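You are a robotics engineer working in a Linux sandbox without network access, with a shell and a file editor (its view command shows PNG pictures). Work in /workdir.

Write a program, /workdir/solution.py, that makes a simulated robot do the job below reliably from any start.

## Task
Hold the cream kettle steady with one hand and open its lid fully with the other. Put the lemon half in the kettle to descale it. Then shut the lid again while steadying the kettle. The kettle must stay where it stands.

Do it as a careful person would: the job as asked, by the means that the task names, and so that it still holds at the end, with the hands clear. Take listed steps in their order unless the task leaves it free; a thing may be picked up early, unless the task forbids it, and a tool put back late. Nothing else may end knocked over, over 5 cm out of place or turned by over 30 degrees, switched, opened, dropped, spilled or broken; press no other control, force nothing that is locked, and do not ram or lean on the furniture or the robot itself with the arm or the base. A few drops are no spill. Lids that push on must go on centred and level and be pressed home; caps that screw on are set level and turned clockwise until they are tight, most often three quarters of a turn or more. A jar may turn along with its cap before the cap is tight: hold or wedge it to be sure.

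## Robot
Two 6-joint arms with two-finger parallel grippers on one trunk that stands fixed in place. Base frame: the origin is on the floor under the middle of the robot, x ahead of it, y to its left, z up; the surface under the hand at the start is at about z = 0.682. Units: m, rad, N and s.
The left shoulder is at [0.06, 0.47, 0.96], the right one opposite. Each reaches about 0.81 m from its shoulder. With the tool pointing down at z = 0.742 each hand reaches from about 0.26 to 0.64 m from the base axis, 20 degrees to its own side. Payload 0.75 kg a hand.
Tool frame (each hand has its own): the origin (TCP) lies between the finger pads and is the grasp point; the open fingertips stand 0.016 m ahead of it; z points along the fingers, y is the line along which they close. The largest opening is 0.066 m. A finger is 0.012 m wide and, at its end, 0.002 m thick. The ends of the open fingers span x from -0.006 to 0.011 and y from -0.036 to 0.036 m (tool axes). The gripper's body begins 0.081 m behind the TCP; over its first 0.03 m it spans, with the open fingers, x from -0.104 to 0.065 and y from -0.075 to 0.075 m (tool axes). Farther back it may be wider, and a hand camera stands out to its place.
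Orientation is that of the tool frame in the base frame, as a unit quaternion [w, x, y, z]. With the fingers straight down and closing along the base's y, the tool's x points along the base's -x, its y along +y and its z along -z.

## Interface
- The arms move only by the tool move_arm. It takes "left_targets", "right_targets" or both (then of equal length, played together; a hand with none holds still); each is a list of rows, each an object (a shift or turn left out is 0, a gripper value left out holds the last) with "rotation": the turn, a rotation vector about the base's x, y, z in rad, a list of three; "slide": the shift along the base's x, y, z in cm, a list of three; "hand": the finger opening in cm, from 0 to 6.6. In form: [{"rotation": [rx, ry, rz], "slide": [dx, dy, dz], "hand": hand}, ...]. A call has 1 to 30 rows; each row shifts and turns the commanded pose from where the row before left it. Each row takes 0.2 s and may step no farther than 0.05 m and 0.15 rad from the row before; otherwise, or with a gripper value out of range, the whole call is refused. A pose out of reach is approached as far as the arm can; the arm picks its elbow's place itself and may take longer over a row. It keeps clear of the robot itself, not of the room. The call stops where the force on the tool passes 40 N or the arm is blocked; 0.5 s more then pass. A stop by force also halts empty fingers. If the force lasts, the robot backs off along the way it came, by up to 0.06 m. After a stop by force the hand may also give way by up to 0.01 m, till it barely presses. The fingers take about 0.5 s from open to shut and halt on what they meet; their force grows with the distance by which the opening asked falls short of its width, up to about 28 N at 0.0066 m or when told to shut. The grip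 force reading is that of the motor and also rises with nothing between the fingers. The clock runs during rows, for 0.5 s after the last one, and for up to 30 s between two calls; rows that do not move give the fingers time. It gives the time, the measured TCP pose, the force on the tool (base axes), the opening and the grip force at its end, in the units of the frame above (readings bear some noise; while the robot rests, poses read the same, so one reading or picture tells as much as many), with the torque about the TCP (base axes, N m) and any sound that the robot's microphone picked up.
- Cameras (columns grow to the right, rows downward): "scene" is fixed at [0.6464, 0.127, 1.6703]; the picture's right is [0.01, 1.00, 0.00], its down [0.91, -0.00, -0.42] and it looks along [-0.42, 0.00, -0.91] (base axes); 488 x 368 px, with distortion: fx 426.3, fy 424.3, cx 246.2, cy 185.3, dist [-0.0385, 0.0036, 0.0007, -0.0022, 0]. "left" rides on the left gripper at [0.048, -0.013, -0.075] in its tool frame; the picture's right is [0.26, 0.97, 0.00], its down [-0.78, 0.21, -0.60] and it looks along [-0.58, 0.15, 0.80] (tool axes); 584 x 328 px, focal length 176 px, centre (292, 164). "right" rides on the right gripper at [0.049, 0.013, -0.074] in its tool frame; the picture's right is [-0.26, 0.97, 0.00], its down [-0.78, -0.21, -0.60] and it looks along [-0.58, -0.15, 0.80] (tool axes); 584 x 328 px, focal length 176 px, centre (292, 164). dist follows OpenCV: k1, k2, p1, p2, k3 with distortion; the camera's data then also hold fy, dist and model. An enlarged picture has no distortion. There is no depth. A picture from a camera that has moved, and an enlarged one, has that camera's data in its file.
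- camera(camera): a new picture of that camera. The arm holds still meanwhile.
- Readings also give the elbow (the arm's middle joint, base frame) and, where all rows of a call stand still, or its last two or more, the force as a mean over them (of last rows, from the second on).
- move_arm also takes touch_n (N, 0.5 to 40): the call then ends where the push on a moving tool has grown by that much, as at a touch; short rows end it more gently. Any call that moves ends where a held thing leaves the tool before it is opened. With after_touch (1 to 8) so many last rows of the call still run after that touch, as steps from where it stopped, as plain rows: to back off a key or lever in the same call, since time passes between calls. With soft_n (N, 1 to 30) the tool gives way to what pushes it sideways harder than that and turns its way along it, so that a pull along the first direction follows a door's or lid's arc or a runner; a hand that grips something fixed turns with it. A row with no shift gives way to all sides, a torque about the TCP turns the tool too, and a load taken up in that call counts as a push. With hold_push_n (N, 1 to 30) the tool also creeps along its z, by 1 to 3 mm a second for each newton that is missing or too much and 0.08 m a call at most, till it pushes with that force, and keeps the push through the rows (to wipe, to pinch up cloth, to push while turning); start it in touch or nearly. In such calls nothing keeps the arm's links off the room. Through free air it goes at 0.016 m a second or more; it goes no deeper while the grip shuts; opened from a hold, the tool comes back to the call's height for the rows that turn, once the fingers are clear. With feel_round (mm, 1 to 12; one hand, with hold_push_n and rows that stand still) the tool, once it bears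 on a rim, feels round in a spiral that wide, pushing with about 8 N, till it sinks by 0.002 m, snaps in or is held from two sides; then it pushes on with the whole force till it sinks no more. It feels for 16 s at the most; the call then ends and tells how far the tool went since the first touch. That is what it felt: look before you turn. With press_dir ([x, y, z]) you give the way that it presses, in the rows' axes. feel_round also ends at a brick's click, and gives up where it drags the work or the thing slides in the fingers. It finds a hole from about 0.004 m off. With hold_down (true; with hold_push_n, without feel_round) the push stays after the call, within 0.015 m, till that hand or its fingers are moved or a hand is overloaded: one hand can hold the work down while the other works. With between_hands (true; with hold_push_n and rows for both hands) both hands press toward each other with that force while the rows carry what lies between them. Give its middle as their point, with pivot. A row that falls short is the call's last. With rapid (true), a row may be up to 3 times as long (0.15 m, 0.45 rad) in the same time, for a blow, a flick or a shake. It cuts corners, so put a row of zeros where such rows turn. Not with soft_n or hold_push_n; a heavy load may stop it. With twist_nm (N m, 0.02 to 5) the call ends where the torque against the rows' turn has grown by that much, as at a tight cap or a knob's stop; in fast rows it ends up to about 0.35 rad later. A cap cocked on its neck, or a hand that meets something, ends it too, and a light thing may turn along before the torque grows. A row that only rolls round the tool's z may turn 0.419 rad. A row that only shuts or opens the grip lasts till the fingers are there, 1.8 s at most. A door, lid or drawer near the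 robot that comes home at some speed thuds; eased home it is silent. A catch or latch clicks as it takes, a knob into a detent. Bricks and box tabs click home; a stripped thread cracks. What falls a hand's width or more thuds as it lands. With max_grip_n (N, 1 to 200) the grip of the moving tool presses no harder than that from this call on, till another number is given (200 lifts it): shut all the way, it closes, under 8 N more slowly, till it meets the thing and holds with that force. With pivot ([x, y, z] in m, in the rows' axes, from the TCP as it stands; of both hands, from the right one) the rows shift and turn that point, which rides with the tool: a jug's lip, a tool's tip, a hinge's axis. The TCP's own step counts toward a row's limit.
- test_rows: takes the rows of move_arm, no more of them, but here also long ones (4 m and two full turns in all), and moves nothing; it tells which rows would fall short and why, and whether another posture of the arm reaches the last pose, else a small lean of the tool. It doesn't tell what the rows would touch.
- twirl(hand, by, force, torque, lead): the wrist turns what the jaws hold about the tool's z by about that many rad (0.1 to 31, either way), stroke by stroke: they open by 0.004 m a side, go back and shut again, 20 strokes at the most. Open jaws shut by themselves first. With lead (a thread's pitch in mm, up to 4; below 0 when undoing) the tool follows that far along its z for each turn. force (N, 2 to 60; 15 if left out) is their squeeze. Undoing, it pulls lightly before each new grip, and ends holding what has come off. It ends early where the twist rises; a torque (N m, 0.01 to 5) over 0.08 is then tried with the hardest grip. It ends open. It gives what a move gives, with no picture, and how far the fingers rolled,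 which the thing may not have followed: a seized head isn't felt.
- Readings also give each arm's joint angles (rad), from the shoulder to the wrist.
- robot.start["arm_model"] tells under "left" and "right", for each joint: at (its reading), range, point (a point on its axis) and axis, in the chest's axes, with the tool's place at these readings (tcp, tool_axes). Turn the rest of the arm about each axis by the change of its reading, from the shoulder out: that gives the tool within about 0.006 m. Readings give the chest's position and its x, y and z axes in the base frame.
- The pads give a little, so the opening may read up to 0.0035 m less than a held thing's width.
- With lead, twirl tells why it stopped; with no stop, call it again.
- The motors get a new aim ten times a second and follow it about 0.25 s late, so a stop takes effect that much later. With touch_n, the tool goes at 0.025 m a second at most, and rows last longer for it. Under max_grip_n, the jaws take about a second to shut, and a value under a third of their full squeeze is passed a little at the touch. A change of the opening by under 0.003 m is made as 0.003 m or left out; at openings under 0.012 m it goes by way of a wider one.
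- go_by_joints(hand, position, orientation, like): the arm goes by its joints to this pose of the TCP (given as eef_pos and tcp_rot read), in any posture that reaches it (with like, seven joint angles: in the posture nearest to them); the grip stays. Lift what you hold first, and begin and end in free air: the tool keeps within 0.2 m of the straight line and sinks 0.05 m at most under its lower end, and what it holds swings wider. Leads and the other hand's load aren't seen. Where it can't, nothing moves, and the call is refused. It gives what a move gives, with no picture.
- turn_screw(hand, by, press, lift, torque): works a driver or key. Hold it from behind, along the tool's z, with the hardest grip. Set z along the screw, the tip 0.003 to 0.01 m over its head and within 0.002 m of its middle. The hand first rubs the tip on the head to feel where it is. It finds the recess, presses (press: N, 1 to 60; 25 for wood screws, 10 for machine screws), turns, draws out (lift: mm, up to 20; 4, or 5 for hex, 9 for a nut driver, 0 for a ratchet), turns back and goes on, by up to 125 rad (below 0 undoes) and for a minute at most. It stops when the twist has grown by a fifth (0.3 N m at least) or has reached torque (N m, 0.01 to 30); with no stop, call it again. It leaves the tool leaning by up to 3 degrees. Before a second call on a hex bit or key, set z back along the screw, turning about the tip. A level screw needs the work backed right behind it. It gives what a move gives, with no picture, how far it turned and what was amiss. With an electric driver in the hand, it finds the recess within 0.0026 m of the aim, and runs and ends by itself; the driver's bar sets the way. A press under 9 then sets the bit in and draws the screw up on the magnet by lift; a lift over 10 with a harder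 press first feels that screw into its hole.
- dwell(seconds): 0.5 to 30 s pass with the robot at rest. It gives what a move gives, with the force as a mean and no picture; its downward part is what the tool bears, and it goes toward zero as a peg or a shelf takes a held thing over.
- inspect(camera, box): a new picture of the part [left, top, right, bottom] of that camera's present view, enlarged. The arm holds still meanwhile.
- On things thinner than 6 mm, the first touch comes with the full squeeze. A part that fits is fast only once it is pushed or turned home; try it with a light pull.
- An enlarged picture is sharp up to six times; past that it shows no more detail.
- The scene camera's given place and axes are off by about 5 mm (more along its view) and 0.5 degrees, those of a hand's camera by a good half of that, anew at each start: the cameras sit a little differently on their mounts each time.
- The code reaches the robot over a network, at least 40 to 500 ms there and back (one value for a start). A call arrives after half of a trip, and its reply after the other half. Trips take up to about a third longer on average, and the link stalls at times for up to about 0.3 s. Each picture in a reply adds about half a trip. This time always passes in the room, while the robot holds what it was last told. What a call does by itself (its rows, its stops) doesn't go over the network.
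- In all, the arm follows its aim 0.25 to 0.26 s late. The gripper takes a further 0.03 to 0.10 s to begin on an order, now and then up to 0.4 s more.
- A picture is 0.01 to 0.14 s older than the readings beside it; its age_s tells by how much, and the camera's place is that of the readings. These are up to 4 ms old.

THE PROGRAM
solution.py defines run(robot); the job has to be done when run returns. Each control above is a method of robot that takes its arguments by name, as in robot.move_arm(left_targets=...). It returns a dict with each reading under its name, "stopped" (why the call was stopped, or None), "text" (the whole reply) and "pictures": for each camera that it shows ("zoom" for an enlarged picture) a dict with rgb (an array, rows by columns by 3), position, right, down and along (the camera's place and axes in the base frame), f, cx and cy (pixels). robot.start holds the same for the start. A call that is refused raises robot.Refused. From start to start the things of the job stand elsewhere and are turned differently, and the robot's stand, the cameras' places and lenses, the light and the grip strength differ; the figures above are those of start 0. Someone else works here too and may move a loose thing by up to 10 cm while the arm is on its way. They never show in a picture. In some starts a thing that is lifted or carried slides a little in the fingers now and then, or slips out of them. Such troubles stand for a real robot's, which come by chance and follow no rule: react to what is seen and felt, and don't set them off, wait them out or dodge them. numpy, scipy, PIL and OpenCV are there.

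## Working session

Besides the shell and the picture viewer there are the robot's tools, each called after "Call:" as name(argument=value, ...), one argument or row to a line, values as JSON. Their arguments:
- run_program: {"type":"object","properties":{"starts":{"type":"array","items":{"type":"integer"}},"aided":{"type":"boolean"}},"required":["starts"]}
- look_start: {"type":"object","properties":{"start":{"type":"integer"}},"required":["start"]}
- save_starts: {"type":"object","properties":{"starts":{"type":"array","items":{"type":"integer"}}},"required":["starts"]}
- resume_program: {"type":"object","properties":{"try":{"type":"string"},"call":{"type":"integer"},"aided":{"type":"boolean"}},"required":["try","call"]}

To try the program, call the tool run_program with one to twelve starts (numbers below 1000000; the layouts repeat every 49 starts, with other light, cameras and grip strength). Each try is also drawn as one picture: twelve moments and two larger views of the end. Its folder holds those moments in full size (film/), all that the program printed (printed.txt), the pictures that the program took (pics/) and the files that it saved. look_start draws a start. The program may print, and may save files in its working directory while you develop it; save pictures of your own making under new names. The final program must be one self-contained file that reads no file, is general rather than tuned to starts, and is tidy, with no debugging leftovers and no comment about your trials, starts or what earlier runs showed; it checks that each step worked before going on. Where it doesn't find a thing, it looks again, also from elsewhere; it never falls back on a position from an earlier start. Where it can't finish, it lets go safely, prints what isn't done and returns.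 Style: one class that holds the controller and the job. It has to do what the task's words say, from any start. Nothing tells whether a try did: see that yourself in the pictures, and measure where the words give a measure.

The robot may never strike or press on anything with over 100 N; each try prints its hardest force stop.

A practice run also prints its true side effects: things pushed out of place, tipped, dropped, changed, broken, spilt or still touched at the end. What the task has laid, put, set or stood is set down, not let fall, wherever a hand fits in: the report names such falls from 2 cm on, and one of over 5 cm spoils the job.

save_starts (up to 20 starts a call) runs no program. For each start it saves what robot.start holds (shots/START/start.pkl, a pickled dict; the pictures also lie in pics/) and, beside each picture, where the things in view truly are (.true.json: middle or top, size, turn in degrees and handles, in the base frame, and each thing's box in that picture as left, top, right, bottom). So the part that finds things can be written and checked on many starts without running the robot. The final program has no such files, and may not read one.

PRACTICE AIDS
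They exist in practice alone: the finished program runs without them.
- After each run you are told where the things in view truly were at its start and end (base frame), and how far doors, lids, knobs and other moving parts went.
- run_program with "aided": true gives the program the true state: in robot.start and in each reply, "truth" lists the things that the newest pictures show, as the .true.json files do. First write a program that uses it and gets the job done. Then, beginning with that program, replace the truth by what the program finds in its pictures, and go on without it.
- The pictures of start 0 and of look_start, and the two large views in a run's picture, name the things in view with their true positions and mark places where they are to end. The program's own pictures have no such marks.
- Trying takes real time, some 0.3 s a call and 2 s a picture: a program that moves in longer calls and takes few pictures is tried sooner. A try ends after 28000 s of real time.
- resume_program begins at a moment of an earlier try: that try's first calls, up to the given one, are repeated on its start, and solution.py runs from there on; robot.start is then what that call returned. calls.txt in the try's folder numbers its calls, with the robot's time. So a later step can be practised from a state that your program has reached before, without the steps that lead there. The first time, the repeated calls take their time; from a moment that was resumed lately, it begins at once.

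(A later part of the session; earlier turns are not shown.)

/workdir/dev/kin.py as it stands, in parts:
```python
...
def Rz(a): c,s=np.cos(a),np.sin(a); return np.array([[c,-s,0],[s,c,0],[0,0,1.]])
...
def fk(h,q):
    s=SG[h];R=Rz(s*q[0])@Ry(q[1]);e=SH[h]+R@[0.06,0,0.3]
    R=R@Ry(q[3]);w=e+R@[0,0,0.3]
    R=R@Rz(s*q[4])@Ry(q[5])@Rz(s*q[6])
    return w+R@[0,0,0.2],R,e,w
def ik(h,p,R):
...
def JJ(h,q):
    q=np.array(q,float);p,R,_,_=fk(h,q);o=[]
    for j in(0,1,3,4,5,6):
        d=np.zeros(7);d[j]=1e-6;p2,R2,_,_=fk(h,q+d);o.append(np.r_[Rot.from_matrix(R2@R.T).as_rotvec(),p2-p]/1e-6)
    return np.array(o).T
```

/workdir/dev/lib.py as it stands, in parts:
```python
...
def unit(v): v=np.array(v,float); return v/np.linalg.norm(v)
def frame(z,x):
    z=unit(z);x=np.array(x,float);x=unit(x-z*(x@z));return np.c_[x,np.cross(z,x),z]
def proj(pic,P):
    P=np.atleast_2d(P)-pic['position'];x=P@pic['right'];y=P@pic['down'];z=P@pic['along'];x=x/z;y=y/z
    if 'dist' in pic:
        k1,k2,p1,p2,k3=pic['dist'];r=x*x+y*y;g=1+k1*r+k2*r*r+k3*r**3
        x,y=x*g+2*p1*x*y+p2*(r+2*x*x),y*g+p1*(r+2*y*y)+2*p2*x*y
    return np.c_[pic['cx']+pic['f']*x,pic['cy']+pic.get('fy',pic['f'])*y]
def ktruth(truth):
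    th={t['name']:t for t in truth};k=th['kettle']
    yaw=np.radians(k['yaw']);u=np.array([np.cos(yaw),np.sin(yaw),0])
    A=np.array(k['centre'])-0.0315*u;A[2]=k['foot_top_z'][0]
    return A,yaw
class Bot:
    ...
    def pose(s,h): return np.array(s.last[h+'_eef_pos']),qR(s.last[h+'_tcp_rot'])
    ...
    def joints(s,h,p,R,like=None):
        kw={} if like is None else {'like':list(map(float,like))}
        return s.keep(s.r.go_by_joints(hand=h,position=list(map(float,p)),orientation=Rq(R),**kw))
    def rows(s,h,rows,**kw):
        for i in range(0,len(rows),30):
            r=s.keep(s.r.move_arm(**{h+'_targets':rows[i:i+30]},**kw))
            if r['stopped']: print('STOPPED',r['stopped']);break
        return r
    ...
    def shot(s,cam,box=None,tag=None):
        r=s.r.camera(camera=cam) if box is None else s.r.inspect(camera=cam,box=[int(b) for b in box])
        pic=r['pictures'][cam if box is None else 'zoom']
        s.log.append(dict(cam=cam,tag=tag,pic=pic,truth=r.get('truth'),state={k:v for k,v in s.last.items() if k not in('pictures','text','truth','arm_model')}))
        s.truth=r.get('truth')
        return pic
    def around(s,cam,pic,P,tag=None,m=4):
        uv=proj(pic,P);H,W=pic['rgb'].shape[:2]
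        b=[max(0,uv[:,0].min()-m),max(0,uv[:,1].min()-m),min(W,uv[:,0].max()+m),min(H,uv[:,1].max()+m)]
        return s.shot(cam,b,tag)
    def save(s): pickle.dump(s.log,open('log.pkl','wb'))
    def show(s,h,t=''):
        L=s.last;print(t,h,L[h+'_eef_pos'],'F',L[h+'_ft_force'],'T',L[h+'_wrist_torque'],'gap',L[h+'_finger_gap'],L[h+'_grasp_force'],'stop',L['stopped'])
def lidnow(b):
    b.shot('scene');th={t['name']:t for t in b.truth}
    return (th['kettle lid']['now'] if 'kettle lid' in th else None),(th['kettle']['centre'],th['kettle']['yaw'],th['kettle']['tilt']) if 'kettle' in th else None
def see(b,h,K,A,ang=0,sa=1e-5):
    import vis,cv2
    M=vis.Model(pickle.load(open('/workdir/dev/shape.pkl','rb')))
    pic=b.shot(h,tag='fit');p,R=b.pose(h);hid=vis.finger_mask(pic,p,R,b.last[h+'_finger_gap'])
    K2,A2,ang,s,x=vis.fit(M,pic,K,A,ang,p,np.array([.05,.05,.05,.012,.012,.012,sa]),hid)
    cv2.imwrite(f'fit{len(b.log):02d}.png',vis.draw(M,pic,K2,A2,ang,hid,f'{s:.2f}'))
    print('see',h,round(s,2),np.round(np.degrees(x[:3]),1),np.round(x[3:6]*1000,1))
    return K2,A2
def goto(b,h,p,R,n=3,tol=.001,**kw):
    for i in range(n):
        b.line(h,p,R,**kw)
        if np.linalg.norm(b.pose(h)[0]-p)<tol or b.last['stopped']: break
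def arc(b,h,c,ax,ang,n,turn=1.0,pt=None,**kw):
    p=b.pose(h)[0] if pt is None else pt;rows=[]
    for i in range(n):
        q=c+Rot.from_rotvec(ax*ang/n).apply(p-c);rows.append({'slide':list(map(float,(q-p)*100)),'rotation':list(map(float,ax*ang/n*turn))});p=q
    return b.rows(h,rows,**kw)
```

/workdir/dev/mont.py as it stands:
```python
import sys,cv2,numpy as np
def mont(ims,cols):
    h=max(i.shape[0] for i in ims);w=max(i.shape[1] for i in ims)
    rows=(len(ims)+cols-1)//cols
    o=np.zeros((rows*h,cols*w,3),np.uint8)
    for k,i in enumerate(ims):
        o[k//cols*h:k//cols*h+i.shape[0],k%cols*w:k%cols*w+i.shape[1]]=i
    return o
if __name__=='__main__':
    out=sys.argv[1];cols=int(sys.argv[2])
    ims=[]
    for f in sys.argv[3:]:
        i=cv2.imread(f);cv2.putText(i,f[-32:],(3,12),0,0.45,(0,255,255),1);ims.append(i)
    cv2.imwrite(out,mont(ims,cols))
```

```bash
cd /workdir
cat > solution.py <<'EOF'
import sys; sys.path.insert(0,'/workdir/dev')
from lib import *
KN=np.array([-.0129,0,.2235]);PV=np.array([.0615,0,.199]);KJ=np.array([110,145,200,60,40,10.])
def snd(b): return [l for l in b.last['text'].split('\n') if not l.startswith(('left','right','chest','time','stopped','stops so'))]
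def best(h,p,R): return min(ik(h,p,R),key=lambda q:abs(q[4])+abs(q[6])*.5)
def lean(b,h,F,n=1):
    J=JJ(h,b.last[h+'_joint angles']);d=J@((J.T@np.r_[0,0,0,F])/KJ)/n
    return b.rows(h,[{'slide':list(map(float,d[3:]*100)),'rotation':list(map(float,d[:3]))}]*n)
def run(robot):
    b=Bot(robot);A,yaw=ktruth(robot.start['truth']);K=Rz(yaw)
    b.joints('right',[0.3,-0.35,1.1],frame([0.3,.3,-1],[-1,0,0]))
    h='left';z=K@unit([-1,-.35,-.9]);R=frame(z,[0,0,-1]);H=np.array([.116,0,.167])
    b.joints(h,A+K@H-z*.1+[0,0,.1],R);goto(b,h,A+K@H-z*.08,R)
    K1,A1=see(b,h,K,A);goto(b,h,A1+K1@H-z*.04,R);K1,A1=see(b,h,K1,A1);goto(b,h,A1+K1@H+z*.004,R)
    b.rows(h,[{'hand':0}]*3);b.show(h,'held');print(lidnow(b))
    lean(b,h,K@[-2,0,-8]);b.show(h,'pressed');print(lidnow(b))
    h='right';z=K@unit([1,-.4,-.9]);R=frame(z,[0,0,-1])
    b.joints(h,A+K@KN-z*.09,R)
    K1,A1=see(b,h,K,A);R=K1@K.T@R;z=R[:,2];goto(b,h,A1+K1@KN-z*.04,R);K1,A1=see(b,h,K1,A1);goto(b,h,A1+K1@KN-z*.002,R);b.show(h,'at knob')
    b.rows(h,[{'hand':0}]*3);b.show(h,'held');p0,R0=b.pose(h);l0=b.pose('left')[0]
    for a in range(14):
        lean(b,h,K@[.45,0,3]);n=lidnow(b);print(a,np.round(K.T@(b.pose(h)[0]-p0)*1000,1),np.round(K.T@(b.pose('left')[0]-l0)*1000,1),np.round(K.T@b.last[h+'_ft_force']),np.round(K.T@b.last['left_ft_force']),b.last[h+'_finger_gap'],n,snd(b))
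        if n[0]>4 or b.last['stopped']: break
    lean(b,h,-K@[.45,0,3]*a,4);print(lidnow(b))
    b.rows(h,[{'hand':6.6}]*3);b.rows(h,[{'slide':list(map(float,-z*3))}]*2);print(lidnow(b))
    z=K@unit([1,-.3,-.6]);R=frame(z,np.cross([0,0,1],z));s=-np.sign(R[2,1]);tip=np.array([0,s*.034,.014])
    S=np.array([-.066,0,.197])
    b.joints(h,A+K@S-R@tip-z*.06,R,like=best(h,A+K@S-R@tip,R));K1,A1=see(b,h,K,A,.05);R=K1@K.T@R
    goto(b,h,A1+K1@(S+[-.01,0,.02])-R@tip,R);K1,A1=see(b,h,K1,A1,.05)
    def tp(t):
        p,R2=b.pose(h);print(t,np.round(K1.T@(p+R2@tip-A1)*1000).astype(int).tolist(),np.round(K.T@b.last[h+'_ft_force']),lidnow(b),snd(b))
    goto(b,h,A1+K1@(S+[0,0,.008])-R@tip,R);tp('above');b.shot(h)
    sl=lambda v,n=1:b.rows(h,[{'slide':list(map(float,K1@np.array(v)/n))}]*n)
    for i in range(3): sl([0,0,-.5]);tp('down')
    b.shot(h)
    for i in range(6): sl([.7,0,0]);tp('in')
    b.shot(h);b.shot('left')
    sl([.5,0,1.5],2);tp('up')
    p,R2=b.pose(h);T=p+R2@tip;c=A1+K1@PV;ax=K1[:,1]
    for a in (15,15,15,15,8,5,5,5):
        arc(b,h,c,ax,np.radians(a),3,turn=0,pt=T);T=c+Rot.from_rotvec(ax*np.radians(a)).apply(T-c);tp(a)
    b.shot(h);sl([-6,0,0],3);tp('back');b.shot(h);b.shot('left')
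    b.around('scene',b.shot('scene'),A+np.array([[x,y,z] for x in(-.13,.13) for y in(-.13,.13) for z in(.1,.3)]))
    b.save()
EOF
```

```text
(no output)
```

Call:
run_program(
  starts=[30],
  aided=true,
)

```text
start 30: the program ran to its end; ended at 58 s after 95 calls; force stops 0; side effects: kettle is still touched; picture: runs/013_start30/film.png
truly, at the start (base frame, m): kettle middle [0.35, 0.117, 0.78], turned 97.0 degrees; kettle lid middle [0.353, 0.089, 0.881], turned to -0.0 degrees (shut 0.0, open 82.0); lemon half middle [0.341, -0.104, 0.695], turned -149.0 degrees; lid middle [0.52, 0.315, 0.777], turned -81.0 degrees; kettle switch middle [0.443, 0.153, 0.704], turned to -0.0 degrees (shut 0.0, open 14.0); apricot jam jar middle [0.52, 0.315, 0.731], turned -81.0 degrees
truly, at the end (base frame, m): kettle middle [0.355, 0.123, 0.783], turned 103.0 degrees; kettle lid middle [0.349, 0.155, 0.939], turned to 82.0 degrees (shut 0.0, open 82.0); lemon half middle [0.341, -0.104, 0.695], turned -149.0 degrees; kettle switch middle [0.444, 0.162, 0.704], turned to 0.0 degrees (shut 0.0, open 14.0); lid middle [0.52, 0.315, 0.777], turned -81.0 degrees; apricot jam jar middle [0.52, 0.315, 0.731], turned -81.0 degrees; lid middle [0.63, 0.36, 0.777], turned -76.0 degrees; strawberry jam jar middle [0.63, 0.36, 0.731], turned -76.0 degrees; bread tray middle [0.45, 0.58, 0.704], turned -90.0 degrees
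truly, parts that move: kettle lid turns from 0 (shut) to 82 (open) degrees: -0 at the start, -0 to 82 on the way, 82 at the end; kettle switch turns from 0 (shut) to 14 (open) degrees: -0 at the start, -0 to -0 on the way, 0 at the end; toaster browning dial turns from 0 (shut) to 180 (open) degrees: 90 at the start, 90 to 90 on the way, 90 at the end
, 0.117, 0.78], 97.0, 0))
see right 0.5 [-1.3  2.5  1.8] [-1.8  2.3 -1.7]
see right 0.48 [-0.9 -0.2 -0.4] [ 1.1 -0.2  1.2]
at knob right [0.351, 0.0747, 0.9043] F [3.9, 3.8, 6.5] T [0.02, 0.5, 0.29] gap 0.066 0.1 stop None
held right [0.353, 0.0745, 0.9065] F [2.1, 4.7, 3.2] T [0.15, 0.15, -0.24] gap 0.0211 28.4 stop None
0 [-0.  -0.1 -0.1] [0. 0. 0.] [ 1. -2.  0.] [ 1.  2. 13.] 0.0211 (0.0, ([0.35, 0.117, 0.78], 97.0, 0)) []
1 [ 0.1 -0.3 -0.1] [ 0.1 -0.1 -0.1] [-6.  5. -6.] [ 2.  1. 14.] 0.0211 (0.2, ([0.35, 0.117, 0.78], 97.0, 0)) []
2 [ 0.1 -0.4  0.2] [ 0.2 -0.1 -0.1] [-11.   6.  -7.] [ 1.  2. 13.] 0.021 (0.3, ([0.35, 0.117, 0.78], 97.0, 0)) []
3 [ 4.1 -1.9  7. ] [ 0.9 -0.4 -0.2] [-6.  3. -6.] [ 3.  2. 13.] 0.021 (6.0, ([0.351, 0.117, 0.78], 97.0, 0)) []
(4.7, ([0.351, 0.117, 0.78], 97.0, 0))
(2.9, ([0.351, 0.117, 0.78], 97.0, 0))
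see right 0.58 [-0.1  2.4 -1.2] [-6.9 10.5  6.6]
see right 0.49 [ 0.4 -0.7  2.8] [ 0.8 -4.4  2.1]
above [-65, -1, 206] [-4.  4.  4.] (2.9, ([0.351, 0.117, 0.78], 97.0, 0)) []
down [-64, -2, 202] [ 1. -1.  6.] (2.9, ([0.351, 0.117, 0.78], 97.0, 0)) []
down [-64, -3, 198] [ 2. -2.  6.] (2.9, ([0.351, 0.117, 0.78], 97.0, 0)) []
down [-64, -3, 193] [ 2. -3.  5.] (2.9, ([0.351, 0.117, 0.78], 97.0, 0)) []
in [-62, -2, 192] [-14.  10.   6.] (2.9, ([0.351, 0.117, 0.78], 97.0, 0)) []
in [-59, -6, 194] [-24.  14.  10.] (2.9, ([0.352, 0.118, 0.781], 98.0, 1)) []
in [-55, -10, 197] [-29.  15.  13.] (2.9, ([0.354, 0.12, 0.782], 99.0, 2)) []
in [-52, -16, 201] [-32.  14.  14.] (2.9, ([0.356, 0.122, 0.783], 100.0, 4)) []
in [-47, -20, 204] [-30.  11.  16.] (2.9, ([0.357, 0.125, 0.784], 102.0, 6)) []
in [-31, -11, 200] [-20.   8.  11.] (2.9, ([0.355, 0.124, 0.783], 103.0, 5)) []
up [-22, -1, 199] [-14.  11.   3.] (6.0, ([0.355, 0.123, 0.783], 102.0, 4)) []
15 [-21, 0, 202] [-4.  3. -5.] (9.0, ([0.355, 0.123, 0.783], 102.0, 4)) []
15 [-14, -3, 217] [-8.  3. -5.] (19.2, ([0.355, 0.124, 0.783], 103.0, 4)) []
15 [4, -1, 243] [-8.  5. -4.] (42.2, ([0.355, 0.123, 0.783], 103.0, 4)) []
15 [22, -1, 272] [-16.  13.  -1.] (64.0, ([0.355, 0.123, 0.783], 103.0, 4)) []
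8 [32, -2, 277] [-17.  14.  -1.] (71.7, ([0.355, 0.123, 0.783], 103.0, 4)) []
5 [40, -1, 279] [-17.  15.  -1.] (82.0, ([0.355, 0.123, 0.783], 103.0, 4)) []
5 [46, -2, 280] [-18.  15.  -2.] (81.9, ([0.355, 0.123, 0.783], 103.0, 4)) []
5 [49, -8, 280] [-25.  16.  -2.] (82.0, ([0.355, 0.123, 0.783], 103.0, 4)) []
back [-1, -1, 263] [ 16. -14.  -2.] (82.0, ([0.355, 0.123, 0.783], 103.0, 4)) []
```

```bash
cd /workdir; head -30 runs/013_start30/printed.txt
```

```text
see left 0.51 [-0.7 -0.1  2.5] [ 3.6 11.6  2.9]
see left 0.57 [-0.1 -0.5  0.1] [-0.9  0.8 -1.3]
held left [0.3474, 0.2103, 0.8481] F [-5.6, 1.6, 1.9] T [0.07, -0.32, 0.03] gap 0.0232 27.9 stop None
(-0.0, ([0.35, 0.117, 0.78], 97.0, 0))
pressed left [0.3476, 0.2104, 0.8479] F [-5.3, 6.1, 14.1] T [-0.13, -0.4, -0.29] gap 0.0231 28.0 stop None
(-0.0, ([0.35, 0.117, 0.78], 97.0, 0))
see right 0.5 [-1.3  2.5  1.8] [-1.8  2.3 -1.7]
see right 0.48 [-0.9 -0.2 -0.4] [ 1.1 -0.2  1.2]
at knob right [0.351, 0.0747, 0.9043] F [3.9, 3.8, 6.5] T [0.02, 0.5, 0.29] gap 0.066 0.1 stop None
held right [0.353, 0.0745, 0.9065] F [2.1, 4.7, 3.2] T [0.15, 0.15, -0.24] gap 0.0211 28.4 stop None
0 [-0.  -0.1 -0.1] [0. 0. 0.] [ 1. -2.  0.] [ 1.  2. 13.] 0.0211 (0.0, ([0.35, 0.117, 0.78], 97.0, 0)) []
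1 [ 0.1 -0.3 -0.1] [ 0.1 -0.1 -0.1] [-6.  5. -6.] [ 2.  1. 14.] 0.0211 (0.2, ([0.35, 0.117, 0.78], 97.0, 0)) []
2 [ 0.1 -0.4  0.2] [ 0.2 -0.1 -0.1] [-11.   6.  -7.] [ 1.  2. 13.] 0.021 (0.3, ([0.35, 0.117, 0.78], 97.0, 0)) []
3 [ 4.1 -1.9  7. ] [ 0.9 -0.4 -0.2] [-6.  3. -6.] [ 3.  2. 13.] 0.021 (6.0, ([0.351, 0.117, 0.78], 97.0, 0)) []
(4.7, ([0.351, 0.117, 0.78], 97.0, 0))
(2.9, ([0.351, 0.117, 0.78], 97.0, 0))
see right 0.58 [-0.1  2.4 -1.2] [-6.9 10.5  6.6]
see right 0.49 [ 0.4 -0.7  2.8] [ 0.8 -4.4  2.1]
above [-65, -1, 206] [-4.  4.  4.] (2.9, ([0.351, 0.117, 0.78], 97.0, 0)) []
down [-64, -2, 202] [ 1. -1.  6.] (2.9, ([0.351, 0.117, 0.78], 97.0, 0)) []
down [-64, -3, 198] [ 2. -2.  6.] (2.9, ([0.351, 0.117, 0.78], 97.0, 0)) []
down [-64, -3, 193] [ 2. -3.  5.] (2.9, ([0.351, 0.117, 0.78], 97.0, 0)) []
in [-62, -2, 192] [-14.  10.   6.] (2.9, ([0.351, 0.117, 0.78], 97.0, 0)) []
in [-59, -6, 194] [-24.  14.  10.] (2.9, ([0.352, 0.118, 0.781], 98.0, 1)) []
in [-55, -10, 197] [-29.  15.  13.] (2.9, ([0.354, 0.12, 0.782], 99.0, 2)) []
in [-52, -16, 201] [-32.  14.  14.] (2.9, ([0.356, 0.122, 0.783], 100.0, 4)) []
in [-47, -20, 204] [-30.  11.  16.] (2.9, ([0.357, 0.125, 0.784], 102.0, 6)) []
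in [-31, -11, 200] [-20.   8.  11.] (2.9, ([0.355, 0.124, 0.783], 103.0, 5)) []
up [-22, -1, 199] [-14.  11.   3.] (6.0, ([0.355, 0.123, 0.783], 102.0, 4)) []
15 [-21, 0, 202] [-4.  3. -5.] (9.0, ([0.355, 0.123, 0.783], 102.0, 4)) []
```

```bash
cd /workdir; python3 - <<'EOF'
import pickle,sys
sys.path.insert(0,'dev')
from lib import *
import cv2
from mont import mont
log=pickle.load(open('runs/013_start30/log.pkl','rb'))
idx=[i for i,e in enumerate(log) if e['cam']!='scene' and e['tag'] is None];print(idx,len(log))
ims=[]
for i in idx[:2]+idx[4:6]:
    im=log[i]['pic']['rgb'][:,:,::-1];im=(255*(im/255.)**0.6).astype(np.uint8)
    ims.append(cv2.resize(im[:240,120:460],None,fx=2,fy=2,interpolation=cv2.INTER_CUBIC))
cv2.imwrite('dev/m1.png',mont(ims,2))
log=pickle.load(open('runs/011_start30/log.pkl','rb'));K=Rz(np.radians(97))
for e in log[6:19:2]: s=e['state'];print(np.round(K.T@s['right_ft_force']),np.round(K.T@s['right_wrist_torque'],2),s['right_tcp_rot'],s['right_joint angles'])
EOF
```

```text
[15, 19, 26, 27, 37, 39, 40] 43
[-0.  2.  0.] [-0.41 -0.28 -0.5 ] [0.325, -0.535, 0.736, 0.258] [1.0, 0.56, 0.0, 1.518, 0.784, 0.319, -0.916]
[ 5. -3. -5.] [-0.29 -0.3  -0.38] [0.319, -0.537, 0.738, 0.255] [0.998, 0.559, 0.0, 1.511, 0.745, 0.339, -0.878]
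[  8.  -5. -10.] [-0.38 -0.36 -0.43] [0.311, -0.539, 0.741, 0.253] [0.998, 0.557, 0.0, 1.508, 0.703, 0.358, -0.836]
[ 10.  -6. -13.] [-0.36 -0.31 -0.48] [0.303, -0.541, 0.743, 0.251] [0.997, 0.553, 0.0, 1.503, 0.667, 0.379, -0.798]
[ 12.  -7. -19.] [-0.34 -0.22 -0.53] [0.295, -0.543, 0.746, 0.247] [0.997, 0.552, 0.0, 1.497, 0.63, 0.403, -0.759]
[ 13.  -6. -24.] [-0.35 -0.21 -0.54] [0.286, -0.545, 0.749, 0.245] [0.997, 0.55, 0.0, 1.491, 0.599, 0.426, -0.728]
[ 15. -12.  -2.] [-0.19 -0.19 -0.18] [0.311, -0.544, 0.737, 0.254] [0.965, 0.326, 0.0, 1.606, 0.578, 0.487, -0.723]
```

View /workdir/dev/m1.png

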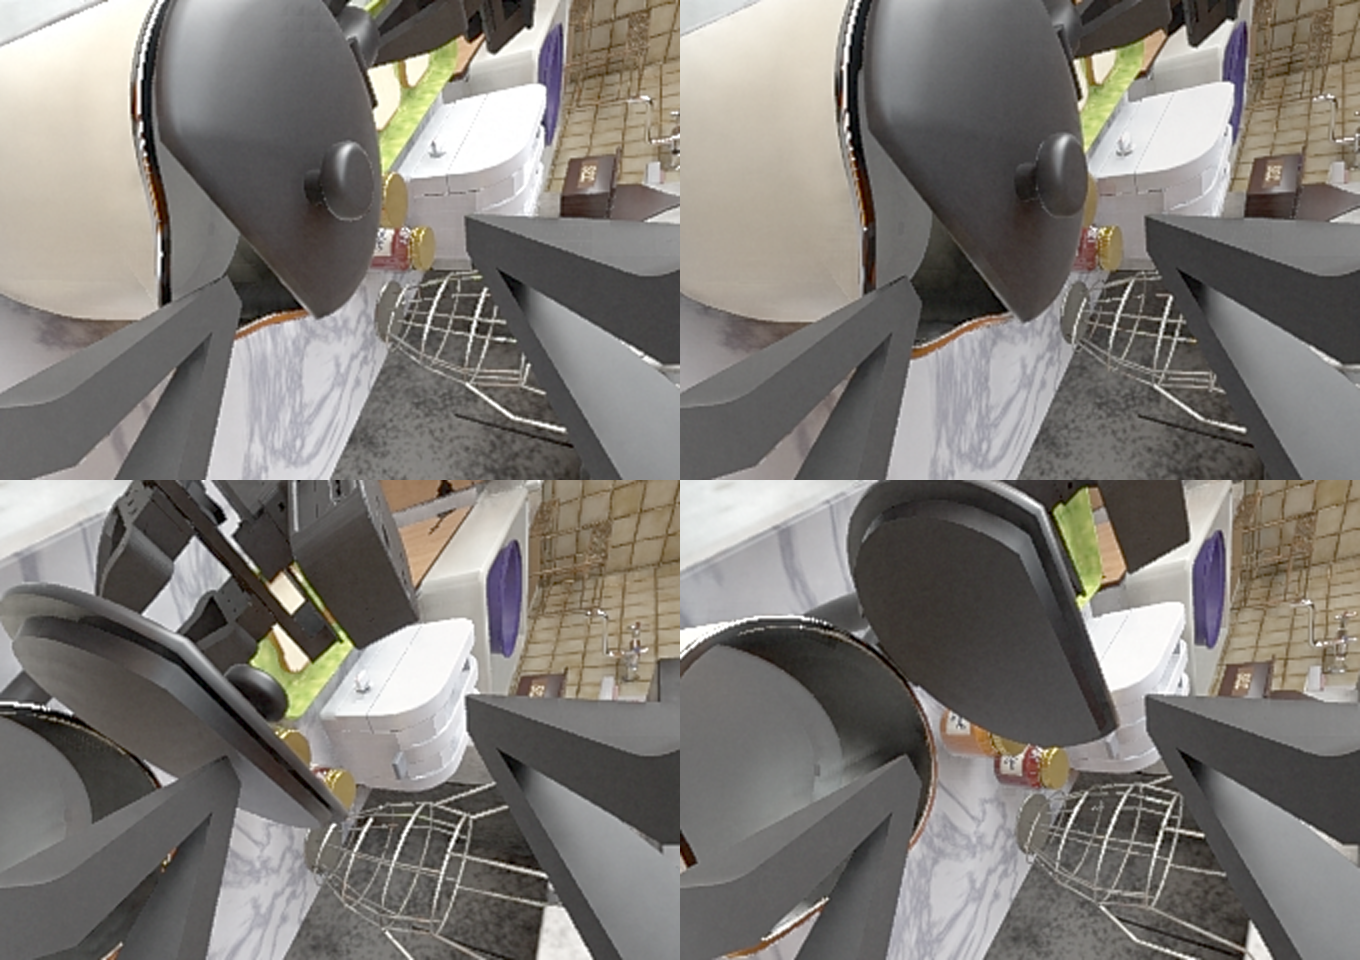

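```bash
cd /workdir
tail -3 runs/013_start30/calls.txt
cat > solution.py <<'EOF'
import sys; sys.path.insert(0,'/workdir/dev')
from lib import *
def best(h,p,R): return min(ik(h,p,R),key=lambda q:abs(q[4])+abs(q[6])*.5)
def run(robot):
    b=Bot(robot);b.rows('left',[{'hand':6.6}]*3);b.shot('scene');A,yaw=ktruth(b.truth);K=Rz(yaw);print(lidnow(b));h='right'
    z=K@unit([1,-.3,-.9]);R=frame(z,np.cross([0,0,1],z));s=-np.sign(R[2,1]);tip=np.array([0,s*.034,.015])
    S=np.array([-.06,0,.197]);an=np.radians(82)
    goto(b,h,A+K@(S+[-.03,0,.04])-R@tip,R);K1,A1=see(b,h,K,A,an,.02);R=K1@K.T@R
    goto(b,h,A1+K1@(S+[0,0,.015])-R@tip,R);K1,A1=see(b,h,K1,A1,an,.02)
    def tp():
        p,R2=b.pose(h);return K.T@(p+R2@tip-A1-K1@S)+S
    for u in np.arange(-.082,-.036,.005):
        goto(b,h,A1+K1@S+K@[u-S[0],0,.009]-R@tip,R,n=4);o=[]
        for i in range(7):
            b.rows(h,[{'slide':[0,0,-.4]}]);o.append((np.round(tp()*1000,1).tolist()[::2],round(b.last[h+'_ft_force'][2])))
            if b.last[h+'_ft_force'][2]>13: break
        print(round(u,3),' '.join(f'{a[0]},{a[1]}:{f}' for a,f in o));b.rows(h,[{'slide':[0,0,1.5]}]*2)
    print(lidnow(b));b.shot(h);b.save()
EOF
```

```text
93 58.1 s camera
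94 58.1 s camera
95 58.2 s inspect
```

Call:
resume_program(
  try="013_start30",
  call=95,
  aided=true,
)

```text
start 30: the program ran to its end; ended at 156 s after 129 calls; force stops 0; side effects: none; picture: runs/014_start30/film.png
truly, at the start (base frame, m): kettle middle [0.35, 0.117, 0.78], turned 97.0 degrees; kettle lid middle [0.353, 0.089, 0.881], turned to -0.0 degrees (shut 0.0, open 82.0); lemon half middle [0.341, -0.104, 0.695], turned -149.0 degrees; lid middle [0.52, 0.315, 0.777], turned -81.0 degrees; kettle switch middle [0.443, 0.153, 0.704], turned to -0.0 degrees (shut 0.0, open 14.0); apricot jam jar middle [0.52, 0.315, 0.731], turned -81.0 degrees
truly, at the end (base frame, m): kettle middle [0.356, 0.114, 0.78], turned 102.0 degrees; kettle lid middle [0.361, 0.086, 0.881], turned to -0.0 degrees (shut 0.0, open 82.0); lemon half middle [0.341, -0.104, 0.695], turned -149.0 degrees; kettle switch middle [0.445, 0.158, 0.704], turned to 0.0 degrees (shut 0.0, open 14.0); lid middle [0.52, 0.315, 0.777], turned -81.0 degrees; apricot jam jar middle [0.52, 0.315, 0.731], turned -81.0 degrees; lid middle [0.63, 0.36, 0.777], turned -76.0 degrees; strawberry jam jar middle [0.63, 0.36, 0.731], turned -76.0 degrees; slice of bread middle [0.449, 0.51, 0.694]; bread tray middle [0.45, 0.58, 0.704], turned -90.0 degrees; toaster browning dial middle [0.573, 0.54, 0.751], turned to 90.0 degrees (shut 0.0, open 180.0); mixing bowl middle [0.72, -0.11, 0.728], turned -90.0 degrees
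truly, parts that move: kettle lid turns from 0 (shut) to 82 (open) degrees: -0 at the start, -0 to 82 on the way, -0 at the end; kettle switch turns from 0 (shut) to 14 (open) degrees: -0 at the start, -0 to -0 on the way, 0 at the end; toaster browning dial turns from 0 (shut) to 180 (open) degrees: 90 at the start, 90 to 90 on the way, 90 at the end
(60.1, ([0.354, 0.115, 0.78], 103.0, 0))
see right 0.5 [-0.5  2.   0.6] [-4.3  1.1  8.7]
see right 0.52 [-0.1 -0.1  0.6] [ 1.7  0.8 -0.4]
-0.082 -81.7,206.3:-4 -81.0,207.9:-2 -80.1,208.5:1 -79.6,208.7:1 -79.6,207.4:3 -79.7,206.6:5 -79.2,206.1:6
-0.077 -76.2,207.9:4 -76.7,203.4:5 -76.1,200.8:5 -76.8,196.1:5 -77.0,192.5:6 -77.0,189.3:8 -76.7,189.3:11
-0.072 -71.5,204.7:-1 -71.0,205.2:0 -71.3,204.0:2 -71.0,203.5:2 -70.9,202.5:4 -70.2,202.7:6 -70.9,199.4:6
-0.067 -64.4,211.0:6 -64.1,206.4:5 -64.0,202.5:6 -64.1,198.8:6 -64.0,194.8:7 -64.4,190.8:5 -64.1,188.7:7
-0.062 -60.7,207.8:-2 -60.7,207.1:0 -61.3,206.4:1 -60.8,205.9:2 -60.5,205.8:3 -60.2,204.7:5 -60.4,203.7:7
-0.057 -55.6,207.5:5 -54.8,204.2:7 -54.8,200.0:6 -54.5,195.9:6 -54.5,191.9:6 -54.4,188.2:6 -53.1,186.8:7
-0.052 -51.4,208.0:-4 -50.4,209.0:-2 -49.4,209.2:0 -49.4,208.2:1 -48.2,209.3:2 -48.4,207.5:4 -47.4,207.7:6
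-0.047 -45.4,209.2:5 -44.6,207.8:6 -44.6,203.3:6 -44.3,200.3:5 -44.2,199.1:9 -43.5,198.7:10 -43.6,195.2:10
-0.042 -41.6,206.0:-2 -41.0,206.1:0 -41.0,204.8:0 -40.7,204.4:2 -40.2,204.6:3 -39.7,204.6:5 -39.9,202.2:5
-0.037 -35.1,207.2:7 -35.2,203.3:5 -34.4,199.3:6 -34.3,196.7:6 -33.8,196.7:9 -33.5,196.3:13
(-0.0, ([0.356, 0.114, 0.78], 102.0, 0))
```

```bash
cd /workdir; cat > solution.py <<'EOF'
import sys; sys.path.insert(0,'/workdir/dev')
from lib import *
def best(h,p,R): return min(ik(h,p,R),key=lambda q:abs(q[4])+abs(q[6])*.5)
def run(robot):
    b=Bot(robot);b.shot('scene');A,yaw=ktruth(b.truth);K=Rz(yaw);print(lidnow(b));h='right'
    for i in range(8):
        b.rows('left',[{'slide':list(map(float,K@[-.12,0,.12]))}]*3);n=lidnow(b);print(n)
        if n[1][2]==0: break
    robot.dwell(seconds=3);print(lidnow(b))
    b.rows('left',[{'hand':2.6}]*3);print(lidnow(b));b.rows('left',[{'hand':6.6}]*3);print(lidnow(b));robot.dwell(seconds=20);print(lidnow(b))
    A,yaw=ktruth(b.truth);K=Rz(yaw)
    z=K@unit([1,-.3,-.9]);R=frame(z,np.cross([0,0,1],z));s=-np.sign(R[2,1]);tip=np.array([0,s*.034,.015])
    S=np.array([-.06,0,.197]);an=np.radians(lidnow(b)[0])
    goto(b,h,A+K@(S+[-.03,0,.04])-R@tip,R);K1,A1=see(b,h,K,A,an,.02);R=K1@K.T@R
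    goto(b,h,A1+K1@(S+[0,0,.015])-R@tip,R);K1,A1=see(b,h,K1,A1,an,.02)
    def tp():
        p,R2=b.pose(h);return K.T@(p+R2@tip-A1-K1@S)+S
    for u in np.arange(-.082,-.036,.005):
        goto(b,h,A1+K1@S+K@[u-S[0],0,.02]-R@tip,R,n=2);b.rows(h,[{'slide':[0,0,-1.0]}]*2)
        for i in range(3):
            d=K@[u-tp()[0],-tp()[1],0]*100;b.rows(h,[{'slide':list(map(float,d))}])
        o=[]
        for i in range(14):
            b.rows(h,[{'slide':[0,0,-.4]}]);o.append((np.round(tp()*1000,1).tolist()[::2],round(b.last[h+'_ft_force'][2])))
            if b.last[h+'_ft_force'][2]>11 or tp()[2]<.178: break
        print(round(u,3),' '.join(f'{a[0]},{a[1]}:{f}' for a,f in o[-4:]));b.rows(h,[{'slide':[0,0,2]}]*3)
    print(lidnow(b));b.shot(h);b.save()
EOF
```

```text
(no output)
```

Call:
resume_program(
  try="013_start30",
  call=95,
  aided=true,
)

```text
start 30: the program ran to its end; ended at 231 s after 200 calls; force stops 0; side effects: none; picture: runs/015_start30/film.png
truly, at the start (base frame, m): kettle middle [0.35, 0.117, 0.78], turned 97.0 degrees; kettle lid middle [0.353, 0.089, 0.881], turned to -0.0 degrees (shut 0.0, open 82.0); lemon half middle [0.341, -0.104, 0.695], turned -149.0 degrees; lid middle [0.52, 0.315, 0.777], turned -81.0 degrees; kettle switch middle [0.443, 0.153, 0.704], turned to -0.0 degrees (shut 0.0, open 14.0); apricot jam jar middle [0.52, 0.315, 0.731], turned -81.0 degrees
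truly, at the end (base frame, m): kettle middle [0.359, 0.112, 0.78], turned 100.0 degrees; kettle lid middle [0.354, 0.133, 0.938], turned to 81.8 degrees (shut 0.0, open 82.0); lemon half middle [0.341, -0.104, 0.695], turned -149.0 degrees; kettle switch middle [0.45, 0.153, 0.704], turned to 0.0 degrees (shut 0.0, open 14.0); lid middle [0.52, 0.315, 0.777], turned -81.0 degrees; apricot jam jar middle [0.52, 0.315, 0.731], turned -81.0 degrees; lid middle [0.63, 0.36, 0.777], turned -76.0 degrees; strawberry jam jar middle [0.63, 0.36, 0.731], turned -76.0 degrees; bread tray middle [0.45, 0.58, 0.704], turned -90.0 degrees; mixing bowl middle [0.72, -0.11, 0.728], turned -90.0 degrees
truly, parts that move: kettle lid turns from 0 (shut) to 82 (open) degrees: -0 at the start, -0 to 82 on the way, 81.8 at the end; kettle switch turns from 0 (shut) to 14 (open) degrees: -0 at the start, -0 to -0 on the way, 0 at the end; toaster browning dial turns from 0 (shut) to 180 (open) degrees: 90 at the start, 90 to 90 on the way, 90 at the end
(82.0, ([0.355, 0.123, 0.783], 103.0, 4))
(82.0, ([0.355, 0.121, 0.782], 103.0, 3))
(81.9, ([0.355, 0.119, 0.781], 103.0, 2))
(81.9, ([0.355, 0.118, 0.781], 103.0, 1))
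(81.9, ([0.355, 0.116, 0.78], 103.0, 0))
(81.9, ([0.355, 0.116, 0.78], 103.0, 0))
(81.9, ([0.355, 0.116, 0.78], 103.0, 0))
(81.9, ([0.355, 0.116, 0.78], 103.0, 0))
(81.9, ([0.355, 0.116, 0.78], 103.0, 0))
see right 0.63 [-0.2  2.   2. ] [-2.8  1.3  3.4]
see right 0.61 [-0.9  0.1 -0.5] [0.8 3.2 0.6]
-0.082 -81.8,185.8:6 -82.2,181.9:6 -82.3,178.0:5 -82.0,173.6:5
-0.077 -76.1,196.4:7 -75.5,194.2:7 -74.9,194.2:10 -74.4,194.3:13
-0.072 -71.1,195.2:5 -70.5,194.0:8 -69.6,194.0:10 -68.3,193.8:11
-0.067 -66.2,193.4:6 -65.9,192.5:7 -65.5,192.2:9 -65.4,192.2:12
-0.062 -62.0,195.1:6 -61.6,192.9:6 -60.7,192.8:9 -59.7,192.8:12
-0.057 -55.0,193.8:5 -54.3,190.7:6 -54.1,190.4:10 -53.9,190.5:11
-0.052 -51.5,193.9:6 -51.1,189.8:7 -50.5,189.7:10 -50.0,189.5:12
-0.047 -46.3,191.9:6 -46.0,189.0:6 -45.4,188.9:10 -45.3,188.7:12
-0.042 -41.8,190.9:4 -42.4,187.4:6 -41.6,187.4:8 -41.2,187.4:12
-0.037 -36.6,189.7:6 -36.9,186.0:6 -36.3,186.0:9 -35.5,185.8:12
(81.8, ([0.359, 0.112, 0.78], 100.0, 0))
```

```bash
cd /workdir
cat > solution.py <<'EOF'
import sys; sys.path.insert(0,'/workdir/dev')
from lib import *
def run(robot):
    b=Bot(robot);b.shot('scene');A,yaw=ktruth(b.truth);K=Rz(yaw);h='right'
    b.rows('left',[{'slide':list(map(float,K@[-.12,0,.12]))}]*12);print(lidnow(b))
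    A,yaw=ktruth(b.truth);K=Rz(yaw)
    z=K@unit([1,-.3,-.3]);R=frame(z,np.cross([0,0,1],z));s=-np.sign(R[2,1]);tip=np.array([0,s*.034,.015])
    S=np.array([.02,0,.29]);an=np.radians(lidnow(b)[0])
    goto(b,h,A+K@(S+[-.05,0,0])-R@tip,R);K1,A1=see(b,h,K,A,an,.02);R=K1@K.T@R
    goto(b,h,A1+K1@(S+[0,0,0])-R@tip,R);K1,A1=see(b,h,K1,A1,an,.02)
    def tp():
        p,R2=b.pose(h);return K.T@(p+R2@tip-A1-K1@S)+S
    for zz in (.31,.305,.30,.295,.288,.278,.265):
        goto(b,h,A1+K1@S+K@[0,0,zz-S[2]]-R@tip,R,n=3)
        for i in range(4):
            d=K@[.003,-tp()[1],zz-tp()[2]]*100;b.rows(h,[{'slide':list(map(float,d))}])
        o=[];k0=lidnow(b)[1][0];l0=b.pose('left')[0]
        for i in range(14):
            b.rows(h,[{'slide':list(map(float,K@[.25,0,0]))}]);m=np.linalg.norm(b.pose('left')[0]-l0);o.append((np.round(tp()*1000,1).tolist()[::2],round(-(K.T@b.last[h+'_ft_force'])[0]),round(m*1000,1)))
            if m>.0008 or tp()[0]>.058: break
        print(zz,' '.join(f'{a[0]},{a[1]}:{f}:{m}' for a,f,m in o[-4:]));b.shot(h);b.rows(h,[{'slide':list(map(float,K@[-1,0,0]))}]*3)
    print(lidnow(b));b.save()
EOF
```

```text
(no output)
```

Call:
resume_program(
  try="013_start30",
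  call=95,
  aided=true,
)

```text
start 30: the program ran to its end; ended at 181 s after 172 calls; force stops 0; side effects: kettle is still touched; picture: runs/016_start30/film.png
truly, at the start (base frame, m): kettle middle [0.35, 0.117, 0.78], turned 97.0 degrees; kettle lid middle [0.353, 0.089, 0.881], turned to -0.0 degrees (shut 0.0, open 82.0); lemon half middle [0.341, -0.104, 0.695], turned -149.0 degrees; lid middle [0.52, 0.315, 0.777], turned -81.0 degrees; kettle switch middle [0.443, 0.153, 0.704], turned to -0.0 degrees (shut 0.0, open 14.0); apricot jam jar middle [0.52, 0.315, 0.731], turned -81.0 degrees
truly, at the end (base frame, m): kettle middle [0.355, 0.116, 0.78], turned 104.0 degrees; kettle lid middle [0.361, 0.089, 0.884], turned to 2.9 degrees (shut 0.0, open 82.0); lemon half middle [0.341, -0.104, 0.695], turned -149.0 degrees; kettle switch middle [0.443, 0.163, 0.704], turned to 0.0 degrees (shut 0.0, open 14.0); lid middle [0.52, 0.315, 0.777], turned -81.0 degrees; apricot jam jar middle [0.52, 0.315, 0.731], turned -81.0 degrees; lid middle [0.63, 0.36, 0.777], turned -76.0 degrees; strawberry jam jar middle [0.63, 0.36, 0.731], turned -76.0 degrees; slice of bread middle [0.449, 0.51, 0.694]; bread tray middle [0.45, 0.58, 0.704], turned -90.0 degrees; toaster browning dial middle [0.573, 0.54, 0.751], turned to 90.0 degrees (shut 0.0, open 180.0)
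truly, parts that move: kettle lid turns from 0 (shut) to 82 (open) degrees: -0 at the start, -0 to 82 on the way, 2.9 at the end; kettle switch turns from 0 (shut) to 14 (open) degrees: -0 at the start, -0 to -0 on the way, 0 at the end; toaster browning dial turns from 0 (shut) to 180 (open) degrees: 90 at the start, 90 to 90 on the way, 90 at the end
(81.9, ([0.355, 0.116, 0.78], 103.0, 0))
see right 0.71 [-0.   1.5  2. ] [-4.7  7.6  6.9]
see right 0.55 [ 1.   0.1 -0. ] [ 0.3 -3.9 -3.1]
0.31 53.2,321.5:15:0.2 55.6,321.8:15:0.2 58.0,321.7:15:0.2 61.0,321.0:16:0.2
0.305 52.8,308.3:15:0.1 55.5,307.8:16:0.1 57.5,308.4:16:0.1 60.1,309.0:15:0.1
0.3 52.3,305.2:15:0.2 54.9,305.1:15:0.2 57.4,305.3:15:0.2 59.3,305.6:15:0.2
0.295 51.7,305.9:15:0.0 54.2,306.3:15:0.0 56.6,306.1:15:0.0 58.8,305.8:15:0.0
0.288 51.7,296.0:15:0.0 54.0,296.1:14:0.0 56.8,296.2:16:0.0 59.2,295.8:16:0.0
0.278 52.5,285.0:14:0.1 55.2,283.4:15:0.1 56.8,284.1:15:0.1 59.6,284.2:16:0.1
0.265 52.1,268.7:15:0.0 54.7,269.1:16:0.0 57.1,269.0:15:0.0 59.5,268.6:16:0.0
(2.9, ([0.355, 0.116, 0.78], 104.0, 0))
```

```bash
cd /workdir; python3 - <<'EOF'
import pickle,sys
sys.path.insert(0,'dev')
from lib import *
import cv2
from mont import mont
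ims=[]
for h in('left','right'):
    S=[];ms=[]
    for s in range(49):
        st=pickle.load(open(f'shots/{s}/start.pkl','rb'));pic=st['pictures'][h];S.append(pic['rgb'])
        p,R,_,_=fk(h,st[h+'_joint angles']);ms.append(np.r_[R.T@(pic['position']-p),R.T@pic['right'],R.T@pic['down'],pic['f'],pic['cx'],pic['cy']])
    print(h,np.round(np.mean(ms,0),4),np.round(np.std(ms,0),4),pic.keys())
    for im in (np.median(S,0),S[5],S[12]):
        im=(255*(im[:,:,::-1]/255.)**0.6).astype(np.uint8);im=cv2.resize(im[70:,112:472],None,fx=1.4,fy=1.4,interpolation=cv2.INTER_CUBIC)
        for sg in(1,-1):
            for x in(-.006,.006):
                u=(proj(pic,p+R@[x,sg*.033,.016])[0]-[112,70])*1.4;cv2.circle(im,(int(u[0]),int(u[1])),2,(0,0,255),-1)
        ims.append(im)
cv2.imwrite('dev/m1.png',mont(ims,3))
EOF
```

```text
left [ 4.860e-02 -1.240e-02 -7.410e-02  2.567e-01  9.665e-01  0.000e+00
 -7.753e-01  2.059e-01 -5.971e-01  1.759e+02  2.920e+02  1.640e+02] [0.0006 0.0005 0.0003 0.0013 0.0004 0.0013 0.0007 0.0013 0.0008 0.
 0.     0.    ] dict_keys(['position', 'right', 'down', 'along', 'f', 'cx', 'cy', 'age_s', 'rgb'])
right [ 4.850e-02  1.250e-02 -7.540e-02 -2.568e-01  9.665e-01  0.000e+00
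 -7.752e-01 -2.060e-01 -5.972e-01  1.759e+02  2.920e+02  1.640e+02] [0.0003 0.0003 0.0004 0.0014 0.0004 0.0014 0.0007 0.0013 0.0008 0.
 0.     0.    ] dict_keys(['position', 'right', 'down', 'along', 'f', 'cx', 'cy', 'age_s', 'rgb'])
```

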